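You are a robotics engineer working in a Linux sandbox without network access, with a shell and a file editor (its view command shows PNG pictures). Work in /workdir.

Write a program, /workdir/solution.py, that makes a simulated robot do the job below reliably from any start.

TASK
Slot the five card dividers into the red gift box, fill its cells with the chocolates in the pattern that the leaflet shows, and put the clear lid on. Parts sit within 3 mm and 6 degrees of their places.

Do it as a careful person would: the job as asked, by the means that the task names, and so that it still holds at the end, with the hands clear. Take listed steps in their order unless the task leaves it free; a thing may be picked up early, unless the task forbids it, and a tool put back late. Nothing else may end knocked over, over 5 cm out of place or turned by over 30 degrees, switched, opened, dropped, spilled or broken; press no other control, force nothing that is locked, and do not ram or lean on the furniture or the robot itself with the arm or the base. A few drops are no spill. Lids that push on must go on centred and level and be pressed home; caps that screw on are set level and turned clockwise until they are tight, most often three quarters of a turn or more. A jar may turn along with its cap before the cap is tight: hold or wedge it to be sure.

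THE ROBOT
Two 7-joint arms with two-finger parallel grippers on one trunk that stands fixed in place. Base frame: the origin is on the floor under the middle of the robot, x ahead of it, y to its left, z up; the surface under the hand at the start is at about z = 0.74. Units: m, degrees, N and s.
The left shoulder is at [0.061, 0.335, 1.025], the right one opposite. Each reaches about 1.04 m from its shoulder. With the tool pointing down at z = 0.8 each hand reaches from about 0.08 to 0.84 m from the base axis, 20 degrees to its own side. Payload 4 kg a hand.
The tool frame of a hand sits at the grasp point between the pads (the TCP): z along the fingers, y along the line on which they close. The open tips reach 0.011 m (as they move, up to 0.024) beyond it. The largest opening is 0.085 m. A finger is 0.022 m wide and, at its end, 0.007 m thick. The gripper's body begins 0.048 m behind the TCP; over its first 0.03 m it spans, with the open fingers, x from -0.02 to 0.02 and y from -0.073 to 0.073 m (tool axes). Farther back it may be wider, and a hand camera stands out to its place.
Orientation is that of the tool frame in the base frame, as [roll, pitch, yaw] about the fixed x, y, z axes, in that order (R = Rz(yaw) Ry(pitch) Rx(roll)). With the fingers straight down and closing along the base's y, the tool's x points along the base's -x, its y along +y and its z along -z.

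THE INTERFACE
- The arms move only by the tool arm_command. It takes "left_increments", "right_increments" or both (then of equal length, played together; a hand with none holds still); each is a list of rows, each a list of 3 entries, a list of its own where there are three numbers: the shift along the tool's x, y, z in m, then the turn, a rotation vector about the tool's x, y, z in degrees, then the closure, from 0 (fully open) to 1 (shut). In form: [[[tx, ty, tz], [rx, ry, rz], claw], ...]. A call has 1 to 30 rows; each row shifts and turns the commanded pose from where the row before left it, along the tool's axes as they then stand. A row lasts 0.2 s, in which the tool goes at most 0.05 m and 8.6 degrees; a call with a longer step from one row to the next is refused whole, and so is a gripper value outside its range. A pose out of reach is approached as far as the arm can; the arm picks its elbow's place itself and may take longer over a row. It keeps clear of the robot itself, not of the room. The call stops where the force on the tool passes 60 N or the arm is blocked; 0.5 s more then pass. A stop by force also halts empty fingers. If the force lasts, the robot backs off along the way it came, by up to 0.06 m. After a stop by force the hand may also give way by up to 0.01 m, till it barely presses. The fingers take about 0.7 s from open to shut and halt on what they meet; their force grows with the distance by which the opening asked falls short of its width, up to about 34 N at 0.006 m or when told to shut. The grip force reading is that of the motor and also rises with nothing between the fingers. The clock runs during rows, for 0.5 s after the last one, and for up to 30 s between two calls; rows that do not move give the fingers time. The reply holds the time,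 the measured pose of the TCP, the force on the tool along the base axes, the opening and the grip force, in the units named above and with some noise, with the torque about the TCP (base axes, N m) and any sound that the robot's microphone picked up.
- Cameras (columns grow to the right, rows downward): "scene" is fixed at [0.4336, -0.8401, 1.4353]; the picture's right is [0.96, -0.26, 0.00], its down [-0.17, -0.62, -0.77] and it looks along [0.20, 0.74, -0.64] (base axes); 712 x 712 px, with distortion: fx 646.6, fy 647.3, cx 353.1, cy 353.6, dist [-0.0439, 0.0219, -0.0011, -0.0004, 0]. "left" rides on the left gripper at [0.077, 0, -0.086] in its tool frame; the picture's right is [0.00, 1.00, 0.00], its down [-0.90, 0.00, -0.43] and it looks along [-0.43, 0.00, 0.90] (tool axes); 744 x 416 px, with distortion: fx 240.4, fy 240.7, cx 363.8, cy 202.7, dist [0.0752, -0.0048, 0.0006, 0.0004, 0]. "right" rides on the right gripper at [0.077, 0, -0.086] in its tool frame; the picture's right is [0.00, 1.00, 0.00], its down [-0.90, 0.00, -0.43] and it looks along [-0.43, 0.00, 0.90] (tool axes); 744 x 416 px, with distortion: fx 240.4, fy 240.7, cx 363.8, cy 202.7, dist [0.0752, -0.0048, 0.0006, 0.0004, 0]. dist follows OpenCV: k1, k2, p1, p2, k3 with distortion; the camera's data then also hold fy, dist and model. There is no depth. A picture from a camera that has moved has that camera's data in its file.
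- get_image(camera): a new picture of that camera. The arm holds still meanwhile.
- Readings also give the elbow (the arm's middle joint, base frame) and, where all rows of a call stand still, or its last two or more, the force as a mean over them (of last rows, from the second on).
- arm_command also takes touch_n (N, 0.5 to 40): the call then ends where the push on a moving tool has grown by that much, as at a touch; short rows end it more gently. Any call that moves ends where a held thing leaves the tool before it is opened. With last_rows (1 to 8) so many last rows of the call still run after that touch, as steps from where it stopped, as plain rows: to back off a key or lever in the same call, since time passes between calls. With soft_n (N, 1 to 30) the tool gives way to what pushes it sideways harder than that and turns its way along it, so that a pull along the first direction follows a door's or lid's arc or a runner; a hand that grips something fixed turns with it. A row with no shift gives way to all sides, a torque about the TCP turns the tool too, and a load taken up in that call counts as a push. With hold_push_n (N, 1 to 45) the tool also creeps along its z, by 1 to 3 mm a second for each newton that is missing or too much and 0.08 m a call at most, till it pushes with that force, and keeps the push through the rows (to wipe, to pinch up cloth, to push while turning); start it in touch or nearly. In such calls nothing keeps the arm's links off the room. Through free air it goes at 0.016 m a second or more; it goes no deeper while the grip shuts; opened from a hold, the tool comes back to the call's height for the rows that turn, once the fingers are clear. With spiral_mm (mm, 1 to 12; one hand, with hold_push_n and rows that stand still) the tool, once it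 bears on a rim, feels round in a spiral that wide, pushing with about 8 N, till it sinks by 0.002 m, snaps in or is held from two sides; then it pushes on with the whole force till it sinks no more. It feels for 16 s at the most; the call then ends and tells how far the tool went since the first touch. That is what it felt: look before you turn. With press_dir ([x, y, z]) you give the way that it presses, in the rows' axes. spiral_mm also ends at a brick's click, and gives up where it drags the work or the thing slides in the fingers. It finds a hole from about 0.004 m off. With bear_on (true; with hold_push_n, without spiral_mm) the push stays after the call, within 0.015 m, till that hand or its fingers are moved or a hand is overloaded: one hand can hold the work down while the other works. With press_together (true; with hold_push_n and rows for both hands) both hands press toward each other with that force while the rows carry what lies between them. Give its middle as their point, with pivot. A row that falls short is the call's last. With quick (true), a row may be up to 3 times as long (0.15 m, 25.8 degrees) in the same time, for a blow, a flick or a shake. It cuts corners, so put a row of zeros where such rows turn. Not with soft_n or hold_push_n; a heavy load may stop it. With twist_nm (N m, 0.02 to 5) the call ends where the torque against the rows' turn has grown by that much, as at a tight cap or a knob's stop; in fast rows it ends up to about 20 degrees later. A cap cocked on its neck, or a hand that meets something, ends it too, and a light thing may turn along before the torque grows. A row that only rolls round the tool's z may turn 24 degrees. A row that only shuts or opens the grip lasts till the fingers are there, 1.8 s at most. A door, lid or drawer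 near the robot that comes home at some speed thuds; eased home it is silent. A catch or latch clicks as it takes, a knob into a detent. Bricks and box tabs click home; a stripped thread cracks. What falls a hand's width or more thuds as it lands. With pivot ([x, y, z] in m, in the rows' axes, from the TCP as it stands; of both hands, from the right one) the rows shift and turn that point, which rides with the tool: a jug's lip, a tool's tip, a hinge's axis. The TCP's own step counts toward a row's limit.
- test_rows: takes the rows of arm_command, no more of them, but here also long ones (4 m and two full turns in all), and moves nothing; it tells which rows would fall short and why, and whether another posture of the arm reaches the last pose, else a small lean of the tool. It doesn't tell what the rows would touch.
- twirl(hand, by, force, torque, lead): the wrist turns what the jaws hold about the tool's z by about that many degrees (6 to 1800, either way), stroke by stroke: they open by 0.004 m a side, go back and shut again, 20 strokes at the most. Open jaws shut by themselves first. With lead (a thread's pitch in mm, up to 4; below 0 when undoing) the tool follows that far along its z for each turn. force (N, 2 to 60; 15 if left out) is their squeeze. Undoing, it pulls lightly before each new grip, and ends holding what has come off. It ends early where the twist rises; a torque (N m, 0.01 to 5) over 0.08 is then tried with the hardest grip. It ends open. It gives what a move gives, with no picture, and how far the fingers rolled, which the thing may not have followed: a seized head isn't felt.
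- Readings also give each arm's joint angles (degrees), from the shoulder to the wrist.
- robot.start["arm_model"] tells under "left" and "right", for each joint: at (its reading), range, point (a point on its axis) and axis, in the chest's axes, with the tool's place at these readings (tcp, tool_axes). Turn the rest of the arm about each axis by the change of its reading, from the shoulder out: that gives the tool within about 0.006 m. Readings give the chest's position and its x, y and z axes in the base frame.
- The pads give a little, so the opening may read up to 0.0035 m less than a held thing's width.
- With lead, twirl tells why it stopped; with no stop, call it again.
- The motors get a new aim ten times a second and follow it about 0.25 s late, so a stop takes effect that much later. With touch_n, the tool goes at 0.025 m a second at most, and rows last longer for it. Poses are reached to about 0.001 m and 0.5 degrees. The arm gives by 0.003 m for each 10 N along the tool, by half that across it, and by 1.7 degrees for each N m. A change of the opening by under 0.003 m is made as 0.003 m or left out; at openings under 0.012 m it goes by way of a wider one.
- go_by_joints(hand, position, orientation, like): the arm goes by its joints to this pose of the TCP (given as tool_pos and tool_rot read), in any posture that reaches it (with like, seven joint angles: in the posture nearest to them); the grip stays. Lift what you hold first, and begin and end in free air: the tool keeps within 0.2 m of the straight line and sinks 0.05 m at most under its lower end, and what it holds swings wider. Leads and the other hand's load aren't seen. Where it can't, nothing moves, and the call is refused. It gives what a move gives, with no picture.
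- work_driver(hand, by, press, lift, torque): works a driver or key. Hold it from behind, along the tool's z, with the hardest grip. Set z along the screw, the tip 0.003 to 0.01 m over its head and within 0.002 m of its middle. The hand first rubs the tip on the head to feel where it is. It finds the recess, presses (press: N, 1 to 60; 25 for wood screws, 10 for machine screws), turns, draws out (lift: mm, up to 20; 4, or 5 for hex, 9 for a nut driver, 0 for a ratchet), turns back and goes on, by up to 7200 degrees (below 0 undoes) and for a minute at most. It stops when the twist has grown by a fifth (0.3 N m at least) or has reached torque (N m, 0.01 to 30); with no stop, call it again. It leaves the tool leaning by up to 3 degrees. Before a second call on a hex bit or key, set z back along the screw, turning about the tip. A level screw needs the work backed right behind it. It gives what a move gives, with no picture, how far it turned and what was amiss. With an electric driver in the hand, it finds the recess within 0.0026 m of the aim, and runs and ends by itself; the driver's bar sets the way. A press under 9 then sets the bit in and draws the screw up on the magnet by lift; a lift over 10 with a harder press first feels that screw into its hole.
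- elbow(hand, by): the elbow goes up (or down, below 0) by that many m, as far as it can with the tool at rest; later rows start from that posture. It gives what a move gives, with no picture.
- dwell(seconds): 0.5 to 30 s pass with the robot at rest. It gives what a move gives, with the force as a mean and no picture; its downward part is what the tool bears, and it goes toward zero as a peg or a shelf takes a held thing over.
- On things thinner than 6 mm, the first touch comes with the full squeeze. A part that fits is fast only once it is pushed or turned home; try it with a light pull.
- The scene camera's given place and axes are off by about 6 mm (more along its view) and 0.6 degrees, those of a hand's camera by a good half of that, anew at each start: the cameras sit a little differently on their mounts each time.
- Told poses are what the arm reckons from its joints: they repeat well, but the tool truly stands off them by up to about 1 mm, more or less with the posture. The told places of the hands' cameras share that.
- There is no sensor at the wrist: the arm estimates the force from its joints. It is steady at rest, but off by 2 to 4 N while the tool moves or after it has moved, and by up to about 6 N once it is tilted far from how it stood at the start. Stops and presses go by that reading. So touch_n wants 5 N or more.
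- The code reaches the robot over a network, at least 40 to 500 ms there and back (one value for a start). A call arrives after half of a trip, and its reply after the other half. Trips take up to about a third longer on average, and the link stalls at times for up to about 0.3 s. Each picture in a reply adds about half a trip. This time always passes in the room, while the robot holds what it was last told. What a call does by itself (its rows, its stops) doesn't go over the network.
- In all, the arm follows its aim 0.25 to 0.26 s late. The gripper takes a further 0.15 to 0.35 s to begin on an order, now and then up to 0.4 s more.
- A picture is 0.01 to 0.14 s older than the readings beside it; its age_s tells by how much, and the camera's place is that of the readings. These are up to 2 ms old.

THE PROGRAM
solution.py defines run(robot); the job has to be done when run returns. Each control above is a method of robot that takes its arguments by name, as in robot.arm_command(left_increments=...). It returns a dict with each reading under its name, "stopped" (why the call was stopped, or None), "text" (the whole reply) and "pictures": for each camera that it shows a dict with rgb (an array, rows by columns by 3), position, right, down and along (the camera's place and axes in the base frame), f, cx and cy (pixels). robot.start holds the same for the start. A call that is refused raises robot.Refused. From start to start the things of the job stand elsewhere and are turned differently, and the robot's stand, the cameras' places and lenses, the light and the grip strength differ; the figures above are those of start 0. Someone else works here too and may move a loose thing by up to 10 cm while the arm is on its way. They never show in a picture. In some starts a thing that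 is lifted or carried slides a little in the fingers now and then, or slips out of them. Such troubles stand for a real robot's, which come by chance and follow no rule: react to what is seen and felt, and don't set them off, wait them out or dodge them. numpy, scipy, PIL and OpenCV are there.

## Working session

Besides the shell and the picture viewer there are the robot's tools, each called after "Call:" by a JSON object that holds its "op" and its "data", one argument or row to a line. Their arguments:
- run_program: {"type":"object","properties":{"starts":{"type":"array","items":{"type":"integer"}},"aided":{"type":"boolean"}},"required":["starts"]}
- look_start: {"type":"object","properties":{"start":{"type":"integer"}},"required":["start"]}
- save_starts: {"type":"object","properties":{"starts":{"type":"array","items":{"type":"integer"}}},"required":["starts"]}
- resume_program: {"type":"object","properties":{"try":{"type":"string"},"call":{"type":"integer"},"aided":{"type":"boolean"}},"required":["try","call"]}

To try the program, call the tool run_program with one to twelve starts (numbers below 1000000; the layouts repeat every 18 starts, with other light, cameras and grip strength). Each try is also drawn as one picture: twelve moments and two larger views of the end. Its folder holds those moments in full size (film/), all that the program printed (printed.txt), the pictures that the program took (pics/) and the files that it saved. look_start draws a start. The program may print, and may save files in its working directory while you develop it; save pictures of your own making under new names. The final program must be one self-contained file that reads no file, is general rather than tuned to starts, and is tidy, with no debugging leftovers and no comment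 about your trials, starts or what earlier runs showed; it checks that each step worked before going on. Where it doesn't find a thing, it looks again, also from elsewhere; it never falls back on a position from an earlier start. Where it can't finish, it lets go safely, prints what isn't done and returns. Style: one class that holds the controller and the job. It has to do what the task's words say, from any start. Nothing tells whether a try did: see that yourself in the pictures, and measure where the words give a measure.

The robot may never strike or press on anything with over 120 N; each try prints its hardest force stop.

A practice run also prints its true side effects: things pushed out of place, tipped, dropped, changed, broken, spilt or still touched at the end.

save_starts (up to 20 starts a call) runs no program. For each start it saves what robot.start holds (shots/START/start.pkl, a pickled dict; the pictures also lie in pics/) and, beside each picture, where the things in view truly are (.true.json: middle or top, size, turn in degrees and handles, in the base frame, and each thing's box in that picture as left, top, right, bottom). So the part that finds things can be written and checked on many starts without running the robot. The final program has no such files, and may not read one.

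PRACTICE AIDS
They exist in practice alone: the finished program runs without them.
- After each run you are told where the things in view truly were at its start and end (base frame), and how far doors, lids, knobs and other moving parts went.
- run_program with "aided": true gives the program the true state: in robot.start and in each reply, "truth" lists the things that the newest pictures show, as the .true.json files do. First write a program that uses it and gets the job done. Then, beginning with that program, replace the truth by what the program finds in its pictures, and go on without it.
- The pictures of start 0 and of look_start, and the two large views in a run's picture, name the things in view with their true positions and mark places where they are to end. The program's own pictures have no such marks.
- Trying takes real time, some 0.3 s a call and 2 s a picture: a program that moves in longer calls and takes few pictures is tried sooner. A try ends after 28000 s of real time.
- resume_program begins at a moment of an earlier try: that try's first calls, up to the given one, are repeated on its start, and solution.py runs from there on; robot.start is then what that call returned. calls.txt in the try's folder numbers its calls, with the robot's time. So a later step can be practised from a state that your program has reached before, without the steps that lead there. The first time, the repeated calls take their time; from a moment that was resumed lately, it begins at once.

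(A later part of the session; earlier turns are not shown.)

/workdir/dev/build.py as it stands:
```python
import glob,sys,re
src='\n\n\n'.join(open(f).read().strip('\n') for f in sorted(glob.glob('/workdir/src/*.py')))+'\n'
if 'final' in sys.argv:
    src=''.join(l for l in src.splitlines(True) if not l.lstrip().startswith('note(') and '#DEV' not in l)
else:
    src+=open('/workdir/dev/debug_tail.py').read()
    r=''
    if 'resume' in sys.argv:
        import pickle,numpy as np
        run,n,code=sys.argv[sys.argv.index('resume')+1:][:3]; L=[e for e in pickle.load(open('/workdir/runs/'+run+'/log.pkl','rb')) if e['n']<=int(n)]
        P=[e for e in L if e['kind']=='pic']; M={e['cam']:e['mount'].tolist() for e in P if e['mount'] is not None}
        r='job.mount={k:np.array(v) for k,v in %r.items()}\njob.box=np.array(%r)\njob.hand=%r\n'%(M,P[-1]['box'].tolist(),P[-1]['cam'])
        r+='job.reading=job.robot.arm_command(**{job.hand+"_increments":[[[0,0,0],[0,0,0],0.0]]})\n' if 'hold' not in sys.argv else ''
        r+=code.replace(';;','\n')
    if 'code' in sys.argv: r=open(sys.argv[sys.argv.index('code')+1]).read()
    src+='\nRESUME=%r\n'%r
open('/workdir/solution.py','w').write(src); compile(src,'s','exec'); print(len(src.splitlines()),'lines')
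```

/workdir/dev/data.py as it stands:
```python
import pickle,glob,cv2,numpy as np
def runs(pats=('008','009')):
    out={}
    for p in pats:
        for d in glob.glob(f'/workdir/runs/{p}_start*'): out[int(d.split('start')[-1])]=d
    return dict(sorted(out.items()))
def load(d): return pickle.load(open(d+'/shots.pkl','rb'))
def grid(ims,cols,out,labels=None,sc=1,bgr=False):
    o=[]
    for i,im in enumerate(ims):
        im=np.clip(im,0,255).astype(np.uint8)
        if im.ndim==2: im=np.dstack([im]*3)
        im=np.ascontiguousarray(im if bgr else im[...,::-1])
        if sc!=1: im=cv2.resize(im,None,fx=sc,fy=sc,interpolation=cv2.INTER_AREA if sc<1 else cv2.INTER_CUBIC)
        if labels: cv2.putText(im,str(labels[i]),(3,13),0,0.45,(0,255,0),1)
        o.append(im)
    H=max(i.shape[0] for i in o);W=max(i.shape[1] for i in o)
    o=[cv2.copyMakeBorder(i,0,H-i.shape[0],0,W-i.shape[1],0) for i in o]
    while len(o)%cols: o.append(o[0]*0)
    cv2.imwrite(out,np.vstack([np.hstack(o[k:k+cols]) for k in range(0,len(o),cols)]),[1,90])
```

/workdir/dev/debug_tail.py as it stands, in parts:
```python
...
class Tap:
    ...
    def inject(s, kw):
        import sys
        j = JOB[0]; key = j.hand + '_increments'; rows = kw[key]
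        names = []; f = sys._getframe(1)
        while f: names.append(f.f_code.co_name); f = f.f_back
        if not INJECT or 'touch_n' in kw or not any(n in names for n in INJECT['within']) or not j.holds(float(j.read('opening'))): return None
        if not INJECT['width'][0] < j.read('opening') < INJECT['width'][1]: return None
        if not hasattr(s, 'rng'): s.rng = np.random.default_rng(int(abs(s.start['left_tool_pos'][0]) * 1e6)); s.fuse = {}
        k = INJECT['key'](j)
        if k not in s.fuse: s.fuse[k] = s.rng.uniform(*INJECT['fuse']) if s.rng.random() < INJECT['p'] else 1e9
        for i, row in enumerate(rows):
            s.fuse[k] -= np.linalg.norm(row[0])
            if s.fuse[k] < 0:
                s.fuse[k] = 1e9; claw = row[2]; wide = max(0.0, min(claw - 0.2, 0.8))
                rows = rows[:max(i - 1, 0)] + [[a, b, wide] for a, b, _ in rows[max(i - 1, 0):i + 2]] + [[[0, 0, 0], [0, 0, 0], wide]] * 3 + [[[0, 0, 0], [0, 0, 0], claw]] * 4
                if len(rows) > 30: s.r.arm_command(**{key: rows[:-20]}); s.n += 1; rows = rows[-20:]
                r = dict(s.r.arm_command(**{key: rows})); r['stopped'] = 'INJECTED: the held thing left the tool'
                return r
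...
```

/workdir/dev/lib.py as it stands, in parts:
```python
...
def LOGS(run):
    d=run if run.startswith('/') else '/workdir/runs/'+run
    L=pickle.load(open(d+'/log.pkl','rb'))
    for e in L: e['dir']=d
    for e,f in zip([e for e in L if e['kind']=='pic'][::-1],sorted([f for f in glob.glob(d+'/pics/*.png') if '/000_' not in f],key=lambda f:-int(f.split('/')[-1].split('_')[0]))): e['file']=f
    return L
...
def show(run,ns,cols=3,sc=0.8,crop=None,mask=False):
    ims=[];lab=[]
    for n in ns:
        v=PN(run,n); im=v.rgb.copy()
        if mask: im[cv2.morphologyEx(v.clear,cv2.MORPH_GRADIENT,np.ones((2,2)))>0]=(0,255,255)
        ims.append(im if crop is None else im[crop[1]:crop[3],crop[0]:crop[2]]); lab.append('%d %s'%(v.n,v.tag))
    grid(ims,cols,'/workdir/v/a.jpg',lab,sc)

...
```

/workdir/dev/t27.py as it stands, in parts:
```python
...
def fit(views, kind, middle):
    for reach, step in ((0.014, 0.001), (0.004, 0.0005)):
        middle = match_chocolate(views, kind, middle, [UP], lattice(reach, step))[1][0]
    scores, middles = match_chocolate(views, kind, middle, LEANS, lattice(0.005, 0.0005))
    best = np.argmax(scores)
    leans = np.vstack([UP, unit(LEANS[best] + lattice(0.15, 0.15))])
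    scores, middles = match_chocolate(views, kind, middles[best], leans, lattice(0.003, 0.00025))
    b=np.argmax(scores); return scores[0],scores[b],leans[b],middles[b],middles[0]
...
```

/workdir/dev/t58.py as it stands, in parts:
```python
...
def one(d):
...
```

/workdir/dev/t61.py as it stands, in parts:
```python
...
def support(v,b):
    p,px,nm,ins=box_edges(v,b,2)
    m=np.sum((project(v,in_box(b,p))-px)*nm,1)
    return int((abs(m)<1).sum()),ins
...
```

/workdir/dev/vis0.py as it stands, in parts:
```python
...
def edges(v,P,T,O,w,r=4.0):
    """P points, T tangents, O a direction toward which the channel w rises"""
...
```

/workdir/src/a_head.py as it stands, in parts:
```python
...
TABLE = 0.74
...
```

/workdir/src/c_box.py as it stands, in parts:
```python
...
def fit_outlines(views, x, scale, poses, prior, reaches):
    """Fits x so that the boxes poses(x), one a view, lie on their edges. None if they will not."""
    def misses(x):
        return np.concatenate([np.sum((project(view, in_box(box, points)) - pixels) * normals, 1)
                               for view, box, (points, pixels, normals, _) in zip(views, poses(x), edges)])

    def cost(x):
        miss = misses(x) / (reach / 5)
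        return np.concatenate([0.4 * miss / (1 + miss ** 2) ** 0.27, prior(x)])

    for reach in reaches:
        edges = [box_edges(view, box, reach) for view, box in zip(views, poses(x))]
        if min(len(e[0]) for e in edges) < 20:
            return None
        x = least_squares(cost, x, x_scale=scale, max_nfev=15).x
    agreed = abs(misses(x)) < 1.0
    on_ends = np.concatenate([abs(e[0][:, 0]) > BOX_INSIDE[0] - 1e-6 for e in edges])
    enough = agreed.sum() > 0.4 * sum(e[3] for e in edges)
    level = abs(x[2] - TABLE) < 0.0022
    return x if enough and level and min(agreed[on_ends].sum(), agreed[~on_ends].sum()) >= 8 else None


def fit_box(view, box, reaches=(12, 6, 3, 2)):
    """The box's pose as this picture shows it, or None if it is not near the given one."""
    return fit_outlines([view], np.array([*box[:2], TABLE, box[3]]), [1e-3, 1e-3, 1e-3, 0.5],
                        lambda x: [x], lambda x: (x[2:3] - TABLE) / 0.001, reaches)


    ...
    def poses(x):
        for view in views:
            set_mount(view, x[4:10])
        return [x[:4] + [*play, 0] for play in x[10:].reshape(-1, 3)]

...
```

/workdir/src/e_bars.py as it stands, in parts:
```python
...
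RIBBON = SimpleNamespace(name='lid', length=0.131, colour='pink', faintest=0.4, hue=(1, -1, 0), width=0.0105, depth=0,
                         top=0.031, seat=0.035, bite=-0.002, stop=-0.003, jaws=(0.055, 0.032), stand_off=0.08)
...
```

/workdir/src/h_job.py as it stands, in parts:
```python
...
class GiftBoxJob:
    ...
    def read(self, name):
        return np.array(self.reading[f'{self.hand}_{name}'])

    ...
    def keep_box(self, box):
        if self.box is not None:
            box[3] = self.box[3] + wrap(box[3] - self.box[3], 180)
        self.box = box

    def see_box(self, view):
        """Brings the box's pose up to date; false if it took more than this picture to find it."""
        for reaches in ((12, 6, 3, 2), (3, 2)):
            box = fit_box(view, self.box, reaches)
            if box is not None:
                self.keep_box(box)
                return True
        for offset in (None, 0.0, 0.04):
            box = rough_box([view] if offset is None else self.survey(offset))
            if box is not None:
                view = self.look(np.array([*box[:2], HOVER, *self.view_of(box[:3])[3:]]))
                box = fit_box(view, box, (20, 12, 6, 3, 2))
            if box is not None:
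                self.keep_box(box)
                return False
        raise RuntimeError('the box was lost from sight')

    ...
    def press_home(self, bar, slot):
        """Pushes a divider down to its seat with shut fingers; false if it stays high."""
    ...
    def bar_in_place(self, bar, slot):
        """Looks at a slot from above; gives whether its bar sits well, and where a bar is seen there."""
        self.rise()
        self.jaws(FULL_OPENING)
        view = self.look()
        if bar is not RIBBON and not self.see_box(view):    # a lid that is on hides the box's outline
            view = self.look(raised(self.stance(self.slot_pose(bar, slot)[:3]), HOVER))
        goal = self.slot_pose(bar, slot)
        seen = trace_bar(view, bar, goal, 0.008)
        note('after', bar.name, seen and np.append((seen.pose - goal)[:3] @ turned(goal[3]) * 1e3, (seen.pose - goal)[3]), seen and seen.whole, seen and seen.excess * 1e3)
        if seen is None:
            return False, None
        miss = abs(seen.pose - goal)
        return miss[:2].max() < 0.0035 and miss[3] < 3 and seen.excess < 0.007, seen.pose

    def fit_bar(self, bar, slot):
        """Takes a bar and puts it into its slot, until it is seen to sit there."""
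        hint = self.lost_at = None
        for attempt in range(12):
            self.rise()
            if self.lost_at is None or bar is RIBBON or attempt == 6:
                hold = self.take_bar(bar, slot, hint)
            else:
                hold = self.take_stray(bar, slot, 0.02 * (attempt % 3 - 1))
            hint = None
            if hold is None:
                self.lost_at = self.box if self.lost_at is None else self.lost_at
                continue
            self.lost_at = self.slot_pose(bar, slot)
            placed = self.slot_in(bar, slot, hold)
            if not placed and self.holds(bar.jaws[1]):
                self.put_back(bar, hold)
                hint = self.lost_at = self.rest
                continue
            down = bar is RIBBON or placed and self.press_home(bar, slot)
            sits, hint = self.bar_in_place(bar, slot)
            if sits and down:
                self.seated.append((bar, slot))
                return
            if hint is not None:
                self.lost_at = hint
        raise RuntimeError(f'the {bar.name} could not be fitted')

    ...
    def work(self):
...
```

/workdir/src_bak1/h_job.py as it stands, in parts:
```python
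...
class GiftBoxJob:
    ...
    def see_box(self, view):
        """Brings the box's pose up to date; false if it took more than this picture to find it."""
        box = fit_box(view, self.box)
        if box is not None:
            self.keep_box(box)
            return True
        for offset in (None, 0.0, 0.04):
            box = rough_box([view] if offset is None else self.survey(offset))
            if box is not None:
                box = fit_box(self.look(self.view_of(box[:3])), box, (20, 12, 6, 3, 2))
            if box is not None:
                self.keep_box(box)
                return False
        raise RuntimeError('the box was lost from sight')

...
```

```bash
cd /workdir; python - <<'E'
p='src/c_box.py'; s=open(p).read()
s=s.replace('''    """Fits x so that the boxes poses(x), one a view, lie on their edges. None if they will not."""''','''    """Fits x so that the boxes poses(x), one a view, lie on their edges; gives x or None, and its support."""''')
s=s.replace('''        if min(len(e[0]) for e in edges) < 20:
            return None
''','''        if min(len(e[0]) for e in edges) < 20:
            return None, 0
''')
s=s.replace('''    level = abs(x[2] - TABLE) < 0.0022
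    return x if enough and level and min(agreed[on_ends].sum(), agreed[~on_ends].sum()) >= 8 else None
''','''    both_ways = min(agreed[on_ends].sum(), agreed[~on_ends].sum()) >= 8
    return (x, agreed.sum()) if enough and both_ways and abs(x[2] - TABLE) < 0.0022 else (None, 0)
''')
s=s.replace('''def fit_box(view, box, reaches=(12, 6, 3, 2)):
    """The box's pose as this picture shows it, or None if it is not near the given one."""
    return fit_outlines([view], np.array([*box[:2], TABLE, box[3]]), [1e-3, 1e-3, 1e-3, 0.5],
                        lambda x: [x], lambda x: (x[2:3] - TABLE) / 0.001, reaches)
''','''def fit_box(view, box, wide=(12, 6, 3, 2)):
    """The box's pose as this picture shows it, or None if it is not near the given one."""
    fits = [fit_outlines([view], np.array([*box[:2], TABLE, box[3]]), [1e-3, 1e-3, 1e-3, 0.5],
                         lambda x: [x], lambda x: (x[2:3] - TABLE) / 0.001, reaches) for reaches in (wide, (3, 2))]
    return max(fits, key=lambda fit: fit[1])[0]    # the wide search takes the rim for a flange that is hidden
''')
s=s.replace("(20, 12, 6, 3, 2))\n    return (None, None)","(20, 12, 6, 3, 2))[0]\n    return (None, None)")
open(p,'w').write(s)
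p='src/h_job.py'; s=open(p).read()
s=s.replace('''        for reaches in ((12, 6, 3, 2), (3, 2)):
            box = fit_box(view, self.box, reaches)
            if box is not None:
                self.keep_box(box)
                return True
''','''        box = fit_box(view, self.box)
        if box is not None:
            self.keep_box(box)
            return True
''')
open(p,'w').write(s)
E
cd dev; python - <<'E'
from lib import *
for e in LOGS('/workdir/runs/033_start129'):
    if 620<=e['n']<=665:
        if e['kind']=='arm': r=e['reading']; h='left'; print(e['n'],'arm',np.round(np.array(r[h+'_tool_pos'])*1e3,1),r[h+'_tool_rot'],r[h+'_ft_force'],r[h+'_opening'],(r['stopped'] or '')[:30])
        elif e['kind']=='pic': print(e['n'],'pic',e['cam'],e['tag'],np.round(e['box']*[1e3,1e3,1e3,1],1),[(t['name'],t['centre'],t['yaw'],t['tilt']) for t in e['truth'] if 'lid' in t['name'] or 'box' in t['name']])
        else: print(e['n'],e['line'])
show('033_start129',[632,639,654,661],2,1.0)
E
```

```text
620 arm [815.6 205.4 875.1] [-179.8, -15.1, -25.0] [-0.8, -0.5, -0.3] 0.0552 
621 arm [834.7 195.5 843.8] [-179.8, -15.0, -24.9] [-2.0, 0.2, 0.4] 0.0552 
622 arm [832.8 195.9 819.5] [179.6, -14.9, -24.8] [-1.9, -0.9, -0.7] 0.0552 
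623 arm [834.9 196.7 822.7] [180.0, -14.7, -24.4] [-1.4, -1.7, -1.0] 0.0552 
624 arm [833.4 196.1 823.7] [-179.8, -15.1, -25.0] [-1.8, -1.7, -1.1] 0.0552 
625 arm [835.  196.6 824. ] [179.8, -15.4, -24.8] [-2.0, -1.8, -0.6] 0.0552 
626 arm [833.7 196.4 797.7] [179.7, -15.3, -24.8] [-1.2, -1.1, -1.2] 0.0552 
627 arm [833.8 196.4 798. ] [179.8, -15.4, -24.8] [-1.4, -1.1, -1.3] 0.0308 
627 bite lid 30.8 [0.8, 0.2, 0.8, 155.2, -15.0]
628 arm [833.9 196.9 839.9] [179.7, -15.3, -24.8] [-0.4, -1.2, -1.7] 0.0308 
629 arm [621.7  90.7 840.4] [-179.6, -15.1, -61.3] [-0.8, -0.6, -2.6] 0.0308 
630 arm [622.9  91.5 832.5] [179.4, -15.6, -61.5] [-1.6, -0.8, -2.4] 0.0308 
631 arm [622.1  90.8 831.2] [-179.8, -15.4, -61.2] [-1.4, -1.2, -2.1] 0.0308 
632 pic left line_up [625.2  85.5 740.   88.7] [('red gift box', [0.626, 0.086, 0.751], -91.0, 0)]
632 held lid [0.815, 0.32, 0.0, 0.24] False 1.5
633 arm [622.9  91.  802.6] [179.8, -15.4, -61.2] [-2.3, -0.7, 2.7] 0.0304 
633 seat lid 0.282 [-2.3, -0.7, 2.7]
634 arm [623.4  90.8 802.3] [179.9, -15.6, -61.4] [-2.8, -0.8, 1.1] 0.0304 stopped in row 11 (left hand):
635 arm [622.6  91.  802.2] [179.8, -15.6, -61.0] [-2.2, -1.5, -0.1] 0.0304 stopped in row 10 (left hand):
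636 arm [622.   91.4 801.6] [-179.9, -15.1, -61.1] [-1.3, -1.0, -0.7] 0.0547 
637 arm [621.7  92.  839.4] [-179.9, -15.1, -61.1] [-1.5, -2.0, -2.0] 0.0547 
638 arm [622.1  92.1 840.1] [-179.9, -15.2, -61.1] [-1.5, -2.2, -1.4] 0.0848 
639 pic left bar_in_place [625.7  85.8 740.3  88.9] [('red gift box', [0.626, 0.086, 0.751], -88.0, 0)]
639 after lid [0.5, -0.8, 0.0, 3.3] True 1.2
640 arm [625.3  86.3 880.3] [179.6, -0.1, 92.2] [-2.1, -0.4, -0.8] 0.0848 
641 pic left take_bar [625.7  85.8 740.3  88.9] [('red gift box', [0.626, 0.086, 0.751], -88.0, 0)]
641 lying lid [625.2, 84.8, 775.3, 182.3] True 1.3
642 arm [625.4  86.5 880.2] [179.6, -0.1, 92.0] [-2.0, -0.4, -0.8] 0.0547 
643 arm [624.9  84.9 839.4] [-179.8, 0.2, 2.5] [-1.4, -1.6, -1.5] 0.0547 
644 arm [625.2  83.7 826.5] [179.7, 0.1, 2.2] [-0.5, -1.7, -0.8] 0.0547 
645 arm [625.   85.4 825.1] [179.7, 0.1, 2.2] [-0.9, -1.8, -0.6] 0.0547 
646 arm [625.2  84.9 825.7] [-179.8, 0.0, 2.2] [-1.2, -0.7, -1.3] 0.0547 
647 arm [625.3  85.1 800.7] [-179.8, 0.1, 2.2] [-2.4, -0.7, -0.4] 0.0547 
648 arm [625.3  85.3 800.9] [-179.8, 0.0, 2.2] [-2.2, -0.9, -0.2] 0.0321 
648 bite lid 32.1 [0.6, 0.1, 0.8, 182.3, 0.0]
649 arm [625.7  85.5 831. ] [-180.0, 0.0, -0.9] [-1.4, -0.3, -0.5] 0.0321 
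650 arm [625.5  86.9 830.1] [-179.9, 0.1, -1.4] [-1.9, -0.8, -1.1] 0.0321 
651 arm [626.3  86.6 831.5] [-179.9, -0.3, -1.0] [-0.7, -0.8, -1.9] 0.0321 
652 pic left line_up [625.7  85.8 740.3  88.9] [('red gift box', [0.625, 0.086, 0.751], -89.0, 0)]
652 held lid [0.286, -0.447, 0.0, -0.509] True 2.6
653 arm [625.   86.3 831.1] [-179.9, -0.3, 1.0] [-0.9, -1.0, -1.1] 0.0321 
654 pic left line_up [625.3  85.4 740.6  90.8] [('red gift box', [0.625, 0.086, 0.751], -89.0, 0)]
654 held lid [0.118, 0.627, 0.0, 0.011] True 3.3
655 arm [624.8  85.7 800.7] [-179.8, -0.2, 1.0] [-1.2, -0.6, 2.7] 0.0321 
655 seat lid -0.666 [-1.2, -0.6, 2.7]
656 arm [626.   85.2 800.6] [-179.8, -0.3, 1.0] [-4.9, 1.5, 15.6] 0.0321 
657 arm [626.8  84.8 800.5] [-179.9, -0.8, 1.0] [-9.2, 2.4, 28.4] 0.0321 
658 arm [627.2  84.7 799.6] [-179.9, -0.7, 1.1] [-0.7, -0.6, -0.4] 0.0552 
659 arm [625.6  86.3 821.5] [-179.9, -0.2, 1.1] [-2.7, -0.8, -0.9] 0.0552 
660 arm [625.6  86.3 821.2] [-179.8, 0.3, 1.1] [-2.4, -0.5, -1.5] 0.0853 
661 pic left bar_in_place [625.2  85.5 740.8  90.8] [('red gift box', [0.627, 0.085, 0.751], -89.0, 0)]
661 after lid [-2.5, 1.1, 0.0, -0.1] True 2.1
662 arm [625.   86.4 839.2] [-179.9, 0.1, 1.1] [-1.8, -1.2, -1.6] 0.0853 
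663 arm [ 278.4  439.4 1019.6] [179.6, -0.2, 19.9] [-0.3, -1.7, -1.0] 0.0853 
663 END t=1133 cpu=95
```

View /workdir/v/a.jpg

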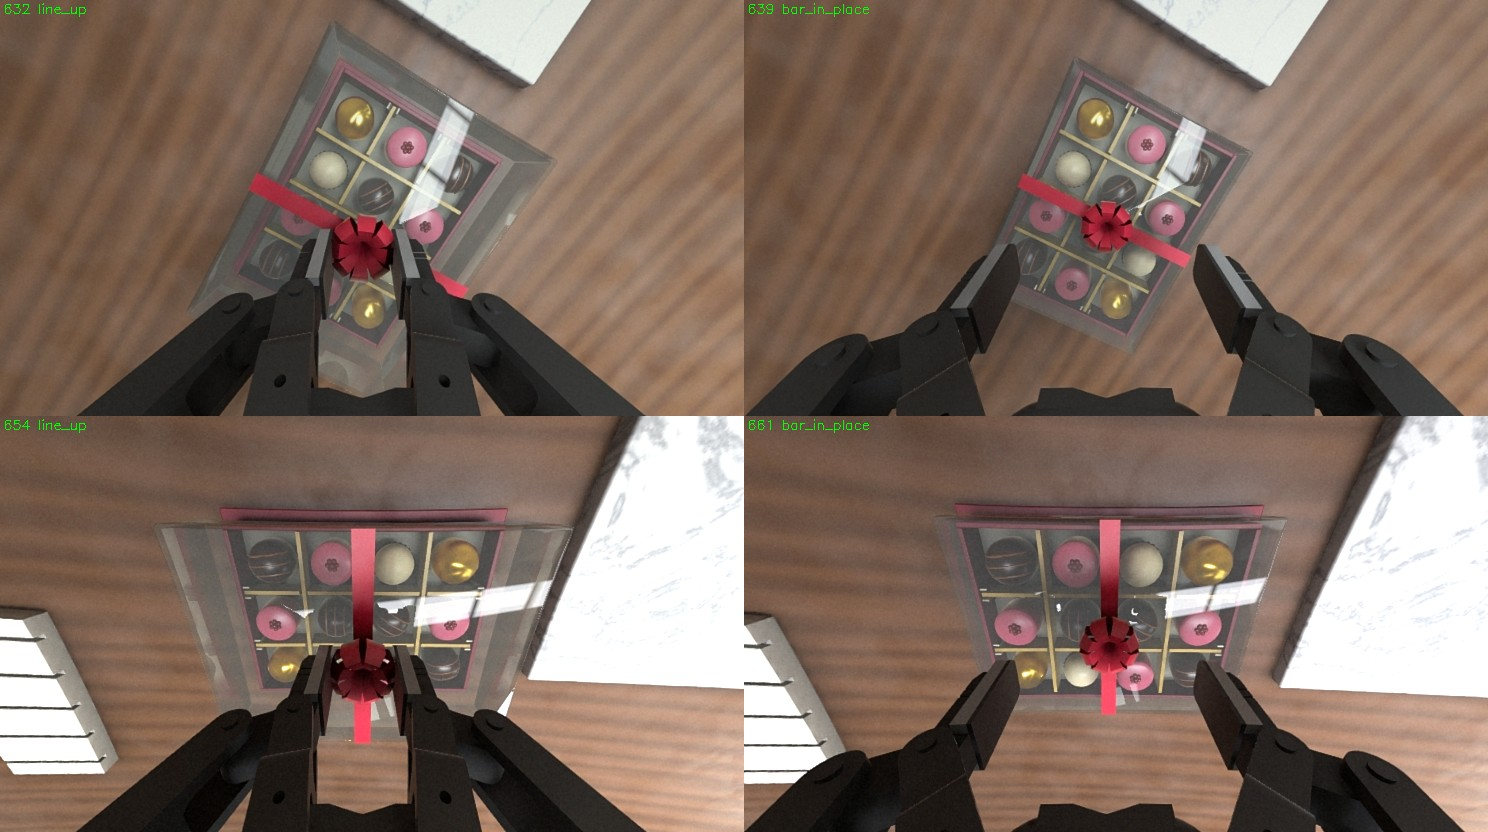

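```bash
cd /workdir; python - <<'E'
p='src/h_job.py'; s=open(p).read()
s=s.replace('''        miss = abs(seen.pose - goal)
        return miss[:2].max() < 0.0035 and miss[3] < 3 and seen.excess < 0.007, seen.pose
''','''        miss = abs(seen.pose - goal) / (2 if bar is RIBBON else 1)    # the box may slide with the pressed lid
        return miss[:2].max() < 0.0035 and miss[3] < 3 and seen.excess < 0.007, seen.pose
''')
s=s.replace("down = bar is RIBBON or placed and self.press_home(bar, slot)","down = placed and (bar is RIBBON or self.press_home(bar, slot))")
open(p,'w').write(s)
E
cd dev; python - <<'E'
from lib import *
for e in LOGS('/workdir/runs/033_start127'):
    if 40<=e['n']<=72:
        if e['kind']=='arm': r=e['reading']; h='left'; print(e['n'],'arm',np.round(np.array(r[h+'_tool_pos'])*1e3,1),r[h+'_tool_rot'],r[h+'_ft_force'],r[h+'_opening'],(r['stopped'] or '')[:30])
        elif e['kind']=='pic': print(e['n'],'pic',e['cam'],e['tag'],np.round(e['box']*[1e3,1e3,1e3,1],1),[(t['centre'],t['yaw'],t['tilt']) for t in e['truth'] if 'long' in t['name'] or 'box' in t['name']])
        else: print(e['n'],e['line'])
show('033_start127',[55,69],2,1.0)
E
```

```text
40 arm [597.7  96.5 840.2] [-180.0, -0.1, -129.9] [-2.7, 0.0, 1.0] 0.0852 
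41 pic left bar_in_place [613.9  83.3 740.1  50.2] [([0.614, 0.082, 0.751], 50.0, 0), ([0.8, 0.337, 0.756], -109.0, 0), ([0.598, 0.095, 0.752], -130.0, 0)]
41 after long divider [-0.084, 0.42, 0.0, -0.045] True 3.7
42 arm [794.4 312.6 840.3] [-179.9, -20.9, 71.2] [-0.1, 1.1, 1.8] 0.0852 
43 arm [794.4 312.8 838.4] [-179.9, -20.9, 71.0] [0.2, 1.1, 1.9] 0.0852 
44 pic left take_bar [613.7  82.7 740.1  49.7] [([0.614, 0.082, 0.751], 50.0, 0), ([0.8, 0.337, 0.756], -109.0, 0), ([0.598, 0.095, 0.752], -130.0, 0)]
44 lying long divider [799.8, 337.2, 764.0, 71.1] True 3.4
45 arm [790.5 312.2 837.7] [179.8, -18.1, 71.1] [-0.2, 1.3, 0.3] 0.0852 
46 pic left take_bar [613.7  82.7 740.1  49.7] [([0.614, 0.082, 0.751], 50.0, 0), ([0.8, 0.337, 0.756], -109.0, 0), ([0.598, 0.095, 0.752], -130.0, 0)]
46 lying long divider [799.9, 337.2, 764.0, 71.1] True 3.3
47 arm [790.7 312.6 838.4] [179.8, -18.1, 71.2] [0.1, 1.0, 0.6] 0.0137 
48 arm [797.4 330.6 840.6] [179.8, -18.1, 71.2] [-0.7, 0.7, 1.0] 0.0137 
49 arm [798.1 329.4 809.1] [-179.9, -18.3, 71.1] [-0.6, 1.2, 0.9] 0.0137 
50 arm [796.9 330.  805. ] [-179.5, -17.8, 70.5] [0.8, 1.8, 1.1] 0.0137 
51 arm [797.7 330.6 806. ] [180.0, -17.7, 71.2] [0.2, 1.5, 0.8] 0.0137 
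52 arm [797.2 330.7 782.3] [-180.0, -17.6, 71.1] [1.3, 1.0, 1.8] 0.0137 
53 arm [797.2 330.4 782.6] [179.8, -18.1, 71.2] [0.3, 0.9, 2.1] 0.0024 
53 bite long divider 2.4 [0.8, 0.3, 0.8, 251.1, -18.0]
54 arm [797.  330.9 840.2] [179.9, -18.1, 71.2] [-2.2, 0.3, 2.1] 0.0024 
55 arm [624.9  63.7 840.3] [-180.0, -17.9, 49.9] [0.8, -0.6, 0.8] 0.0024 
56 arm [624.5  64.5 809.1] [179.8, -18.3, 50.0] [1.1, -0.1, 0.9] 0.0024 
57 pic left line_up [613.7  82.7 740.1  49.7] [([0.614, 0.082, 0.751], 50.0, 0), ([0.629, 0.07, 0.782], -130.0, 0), ([0.598, 0.095, 0.752], -130.0, 0)]
57 held long divider [0.502, 1.054, 0.0, -0.303] False 0.177
58 arm [622.8  62.6 808.4] [179.8, -18.3, 49.9] [0.8, 2.1, 1.2] 0.0024 
59 arm [622.8  62.6 787.2] [179.7, -17.9, 49.9] [-0.9, 0.8, 6.0] 0.0024 
59 seat long divider 8.5 [-0.9, 0.8, 6.0]
60 arm [622.8  62.8 785. ] [179.8, -17.9, 49.9] [-1.4, 0.4, 1.5] 0.0139 
61 arm [622.9  62.8 808.6] [179.7, -17.9, 49.9] [-0.7, 0.5, -0.6] 0.0139 
62 arm [622.9  63.2 807.5] [179.7, -17.9, 50.0] [-1.2, 0.8, -0.1] 0.0 
63 arm [624.5  63.5 810.6] [-179.8, -17.9, 49.8] [-1.7, -0.5, -0.7] 0.0 
64 arm [623.5  63.9 809.5] [-179.8, -17.8, 49.8] [-1.4, -0.3, 0.5] 0.0 
65 arm [623.6  63.5 795.5] [-179.8, -17.8, 49.8] [-1.6, -0.4, 2.9] 0.0 stopped in row 6 (left hand): 
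66 arm [623.9  63.  795.5] [-179.8, -17.8, 49.8] [-2.0, 0.4, 3.8] 0.0 stopped in row 2 (left hand): 
66 pressed long divider 7.5 [-2.0, 0.4, 3.8]
67 arm [623.6  63.3 839.9] [-179.8, -17.9, 49.8] [0.7, 0.2, 0.6] 0.0 
68 arm [623.6  63.5 839.6] [-179.8, -17.9, 49.8] [0.7, 0.0, 0.6] 0.0848 
69 pic left bar_in_place [613.4  82.4 740.1  49.7] [([0.613, 0.081, 0.751], 50.0, 0), ([0.628, 0.068, 0.761], -130.0, 7), ([0.597, 0.094, 0.752], -130.0, 0)]
69 after long divider [-4.6, -0.2, 0.0, 0.3] True 14.8
70 arm [ 399.2  150.2 1019.3] [-179.8, 0.1, -170.0] [0.2, 2.2, 1.4] 0.0848 
71 pic left survey [612.5  81.5 740.4  49.6] [([0.613, 0.081, 0.751], 50.0, 0), ([0.628, 0.068, 0.761], -130.0, 7), ([0.597, 0.094, 0.752], -130.0, 0)]
72 arm [ 549.4   79.5 1019.9] [179.9, -0.2, 179.9] [-1.8, 0.5, 3.2] 0.0848 
```

View /workdir/v/a.jpg

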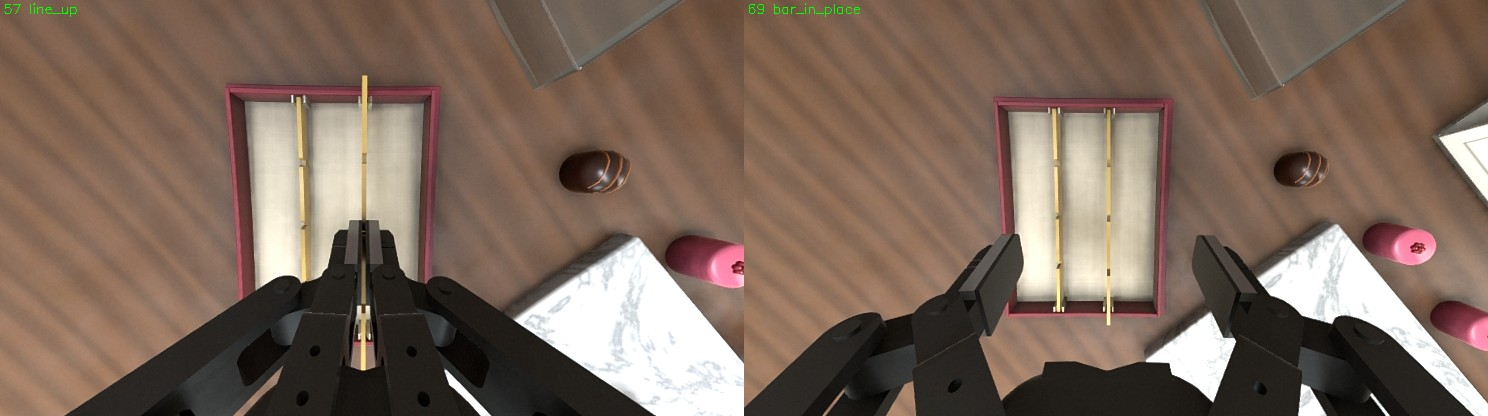

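```bash
cd /workdir; ls runs/033_start121 runs/033_start121/film; ls runs/033_start121/pics | tail -4; cat runs/033_start121/pics/$(ls runs/033_start121/pics | grep json | grep -v true | tail -1) | head -c 900; echo; tail -3 runs/033_start121/calls.txt | cut -c1-200; cat > dev/ends.py <<'E'
"""Montage of the last picture each try took (the look at the lid), cropped about the bow."""
import sys,glob,cv2,numpy as np
sys.path.insert(0,'/workdir/dev')
from data import grid
ims=[];lab=[]
for run in sorted(sum([glob.glob('/workdir/runs/'+r+'*') for r in sys.argv[1:]],[])):
    f=max([f for f in glob.glob(run+'/pics/*.png')],key=lambda f:int(f.split('/')[-1].split('_')[0]))
    im=cv2.imread(f)[...,::-1]; ims.append(im[20:400,160:570]); lab.append(run.split('start')[-1])
grid(ims,4,'/workdir/v/a.jpg',lab,0.95)
E
python dev/ends.py 033
```

```text
runs/033_start121:
calls.txt
film
film.png
log.pkl
notes.txt
pics
printed.txt
solution.py

runs/033_start121/film:
00_0s.png
01_40s.png
02_64s.png
03_99s.png
04_140s.png
05_200s.png
06_248s.png
07_344s.png
08_482s.png
09_628s.png
10_700s.png
11_780s.png
642_left.json
642_left.png
654_left.json
654_left.png
{"position": [0.6025, 0.0654, 0.929], "right": [-0.3239, -0.9461, -0.0013], "down": [-0.8715, 0.2978, 0.3895], "along": [-0.3682, 0.1273, -0.921], "f": 240.4, "cx": 363.8, "cy": 202.7, "fy": 240.7, "dist": [0.0752, -0.0048, 0.0006, 0.0004, 0], "model": "radial", "age_s": 0.101}
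600 776.4 s arm_command
601 776.5 s get_image
602 780.0 s arm_command
```

View /workdir/v/a.jpg

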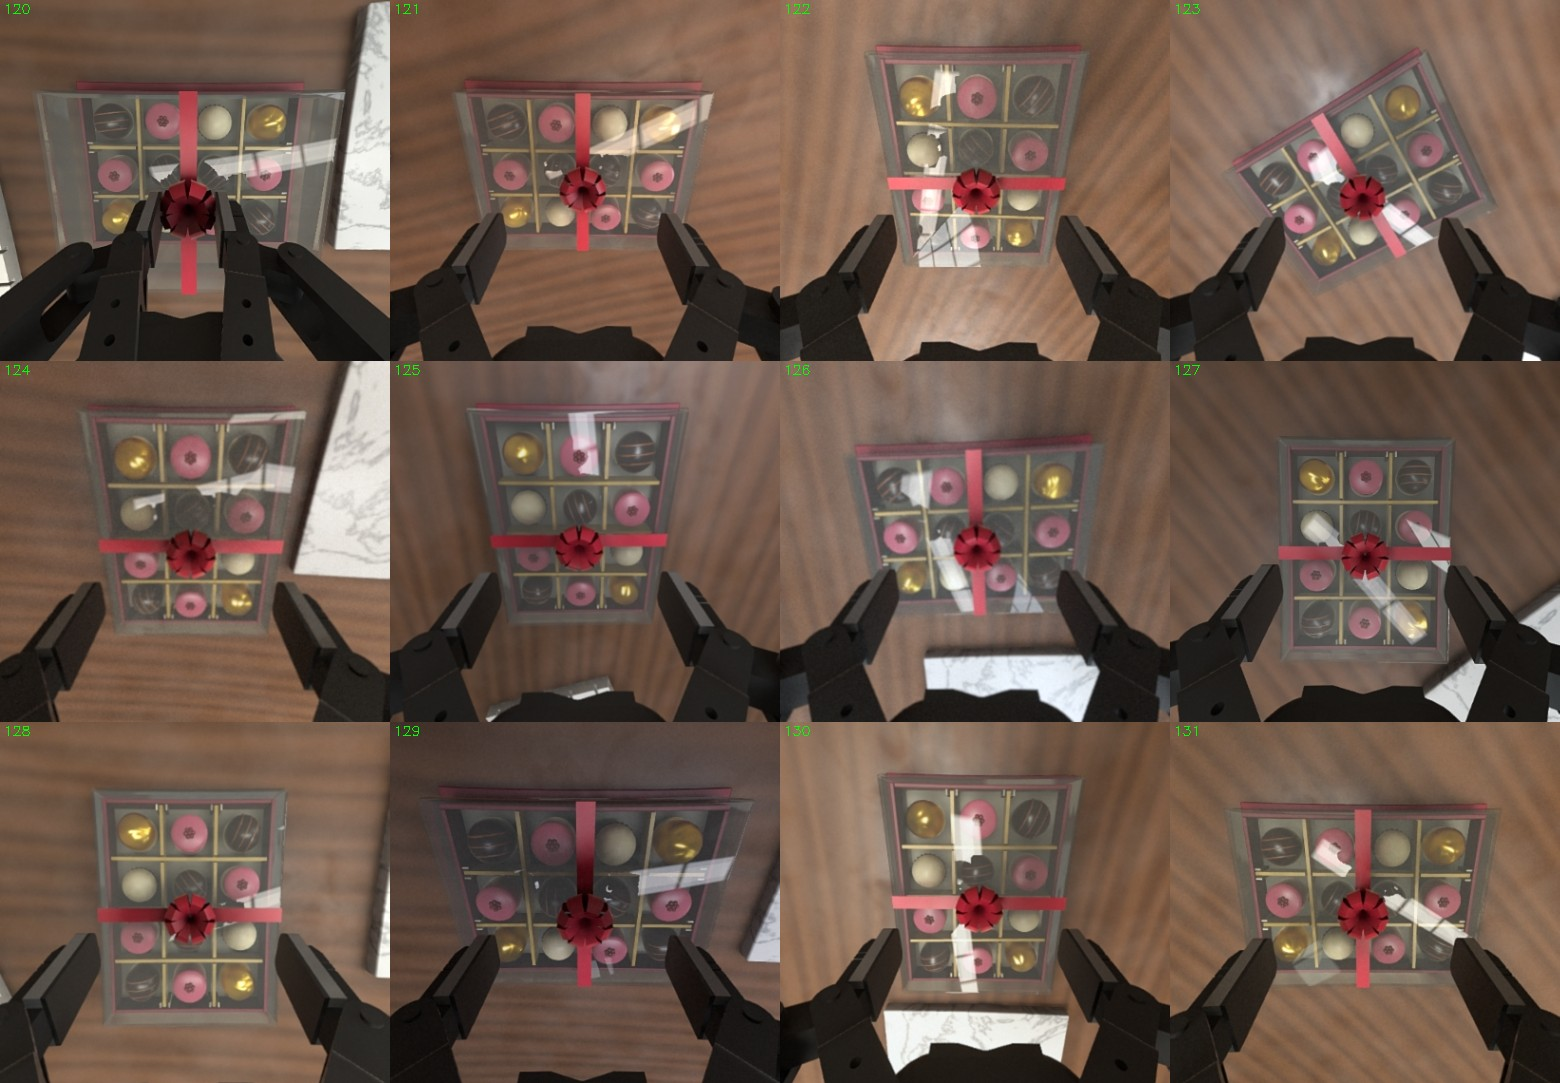

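```bash
cd /workdir; cat > dev/x_choc.py <<'E'
def _key(j):
    import sys
    f = sys._getframe(1)
    while f:
        if f.f_code.co_name == 'fill_cell': return f.f_locals['index']
        f = f.f_back
    return 'lid'
INJECT = dict(within=['slot_in', 'drop_in', 'set_down'], width=(0.02, 0.035), key=_key, fuse=(0.01, 0.36), p=0.4, always=['lid'])
job.work()
E
sed -i "s/if s.rng.random() < INJECT\['p'\] else 1e9/if s.rng.random() < INJECT['p'] or k in INJECT.get('always', []) else 1e9/" dev/debug_tail.py
python dev/build.py code dev/x_choc.py
```

```text
1668 lines
```

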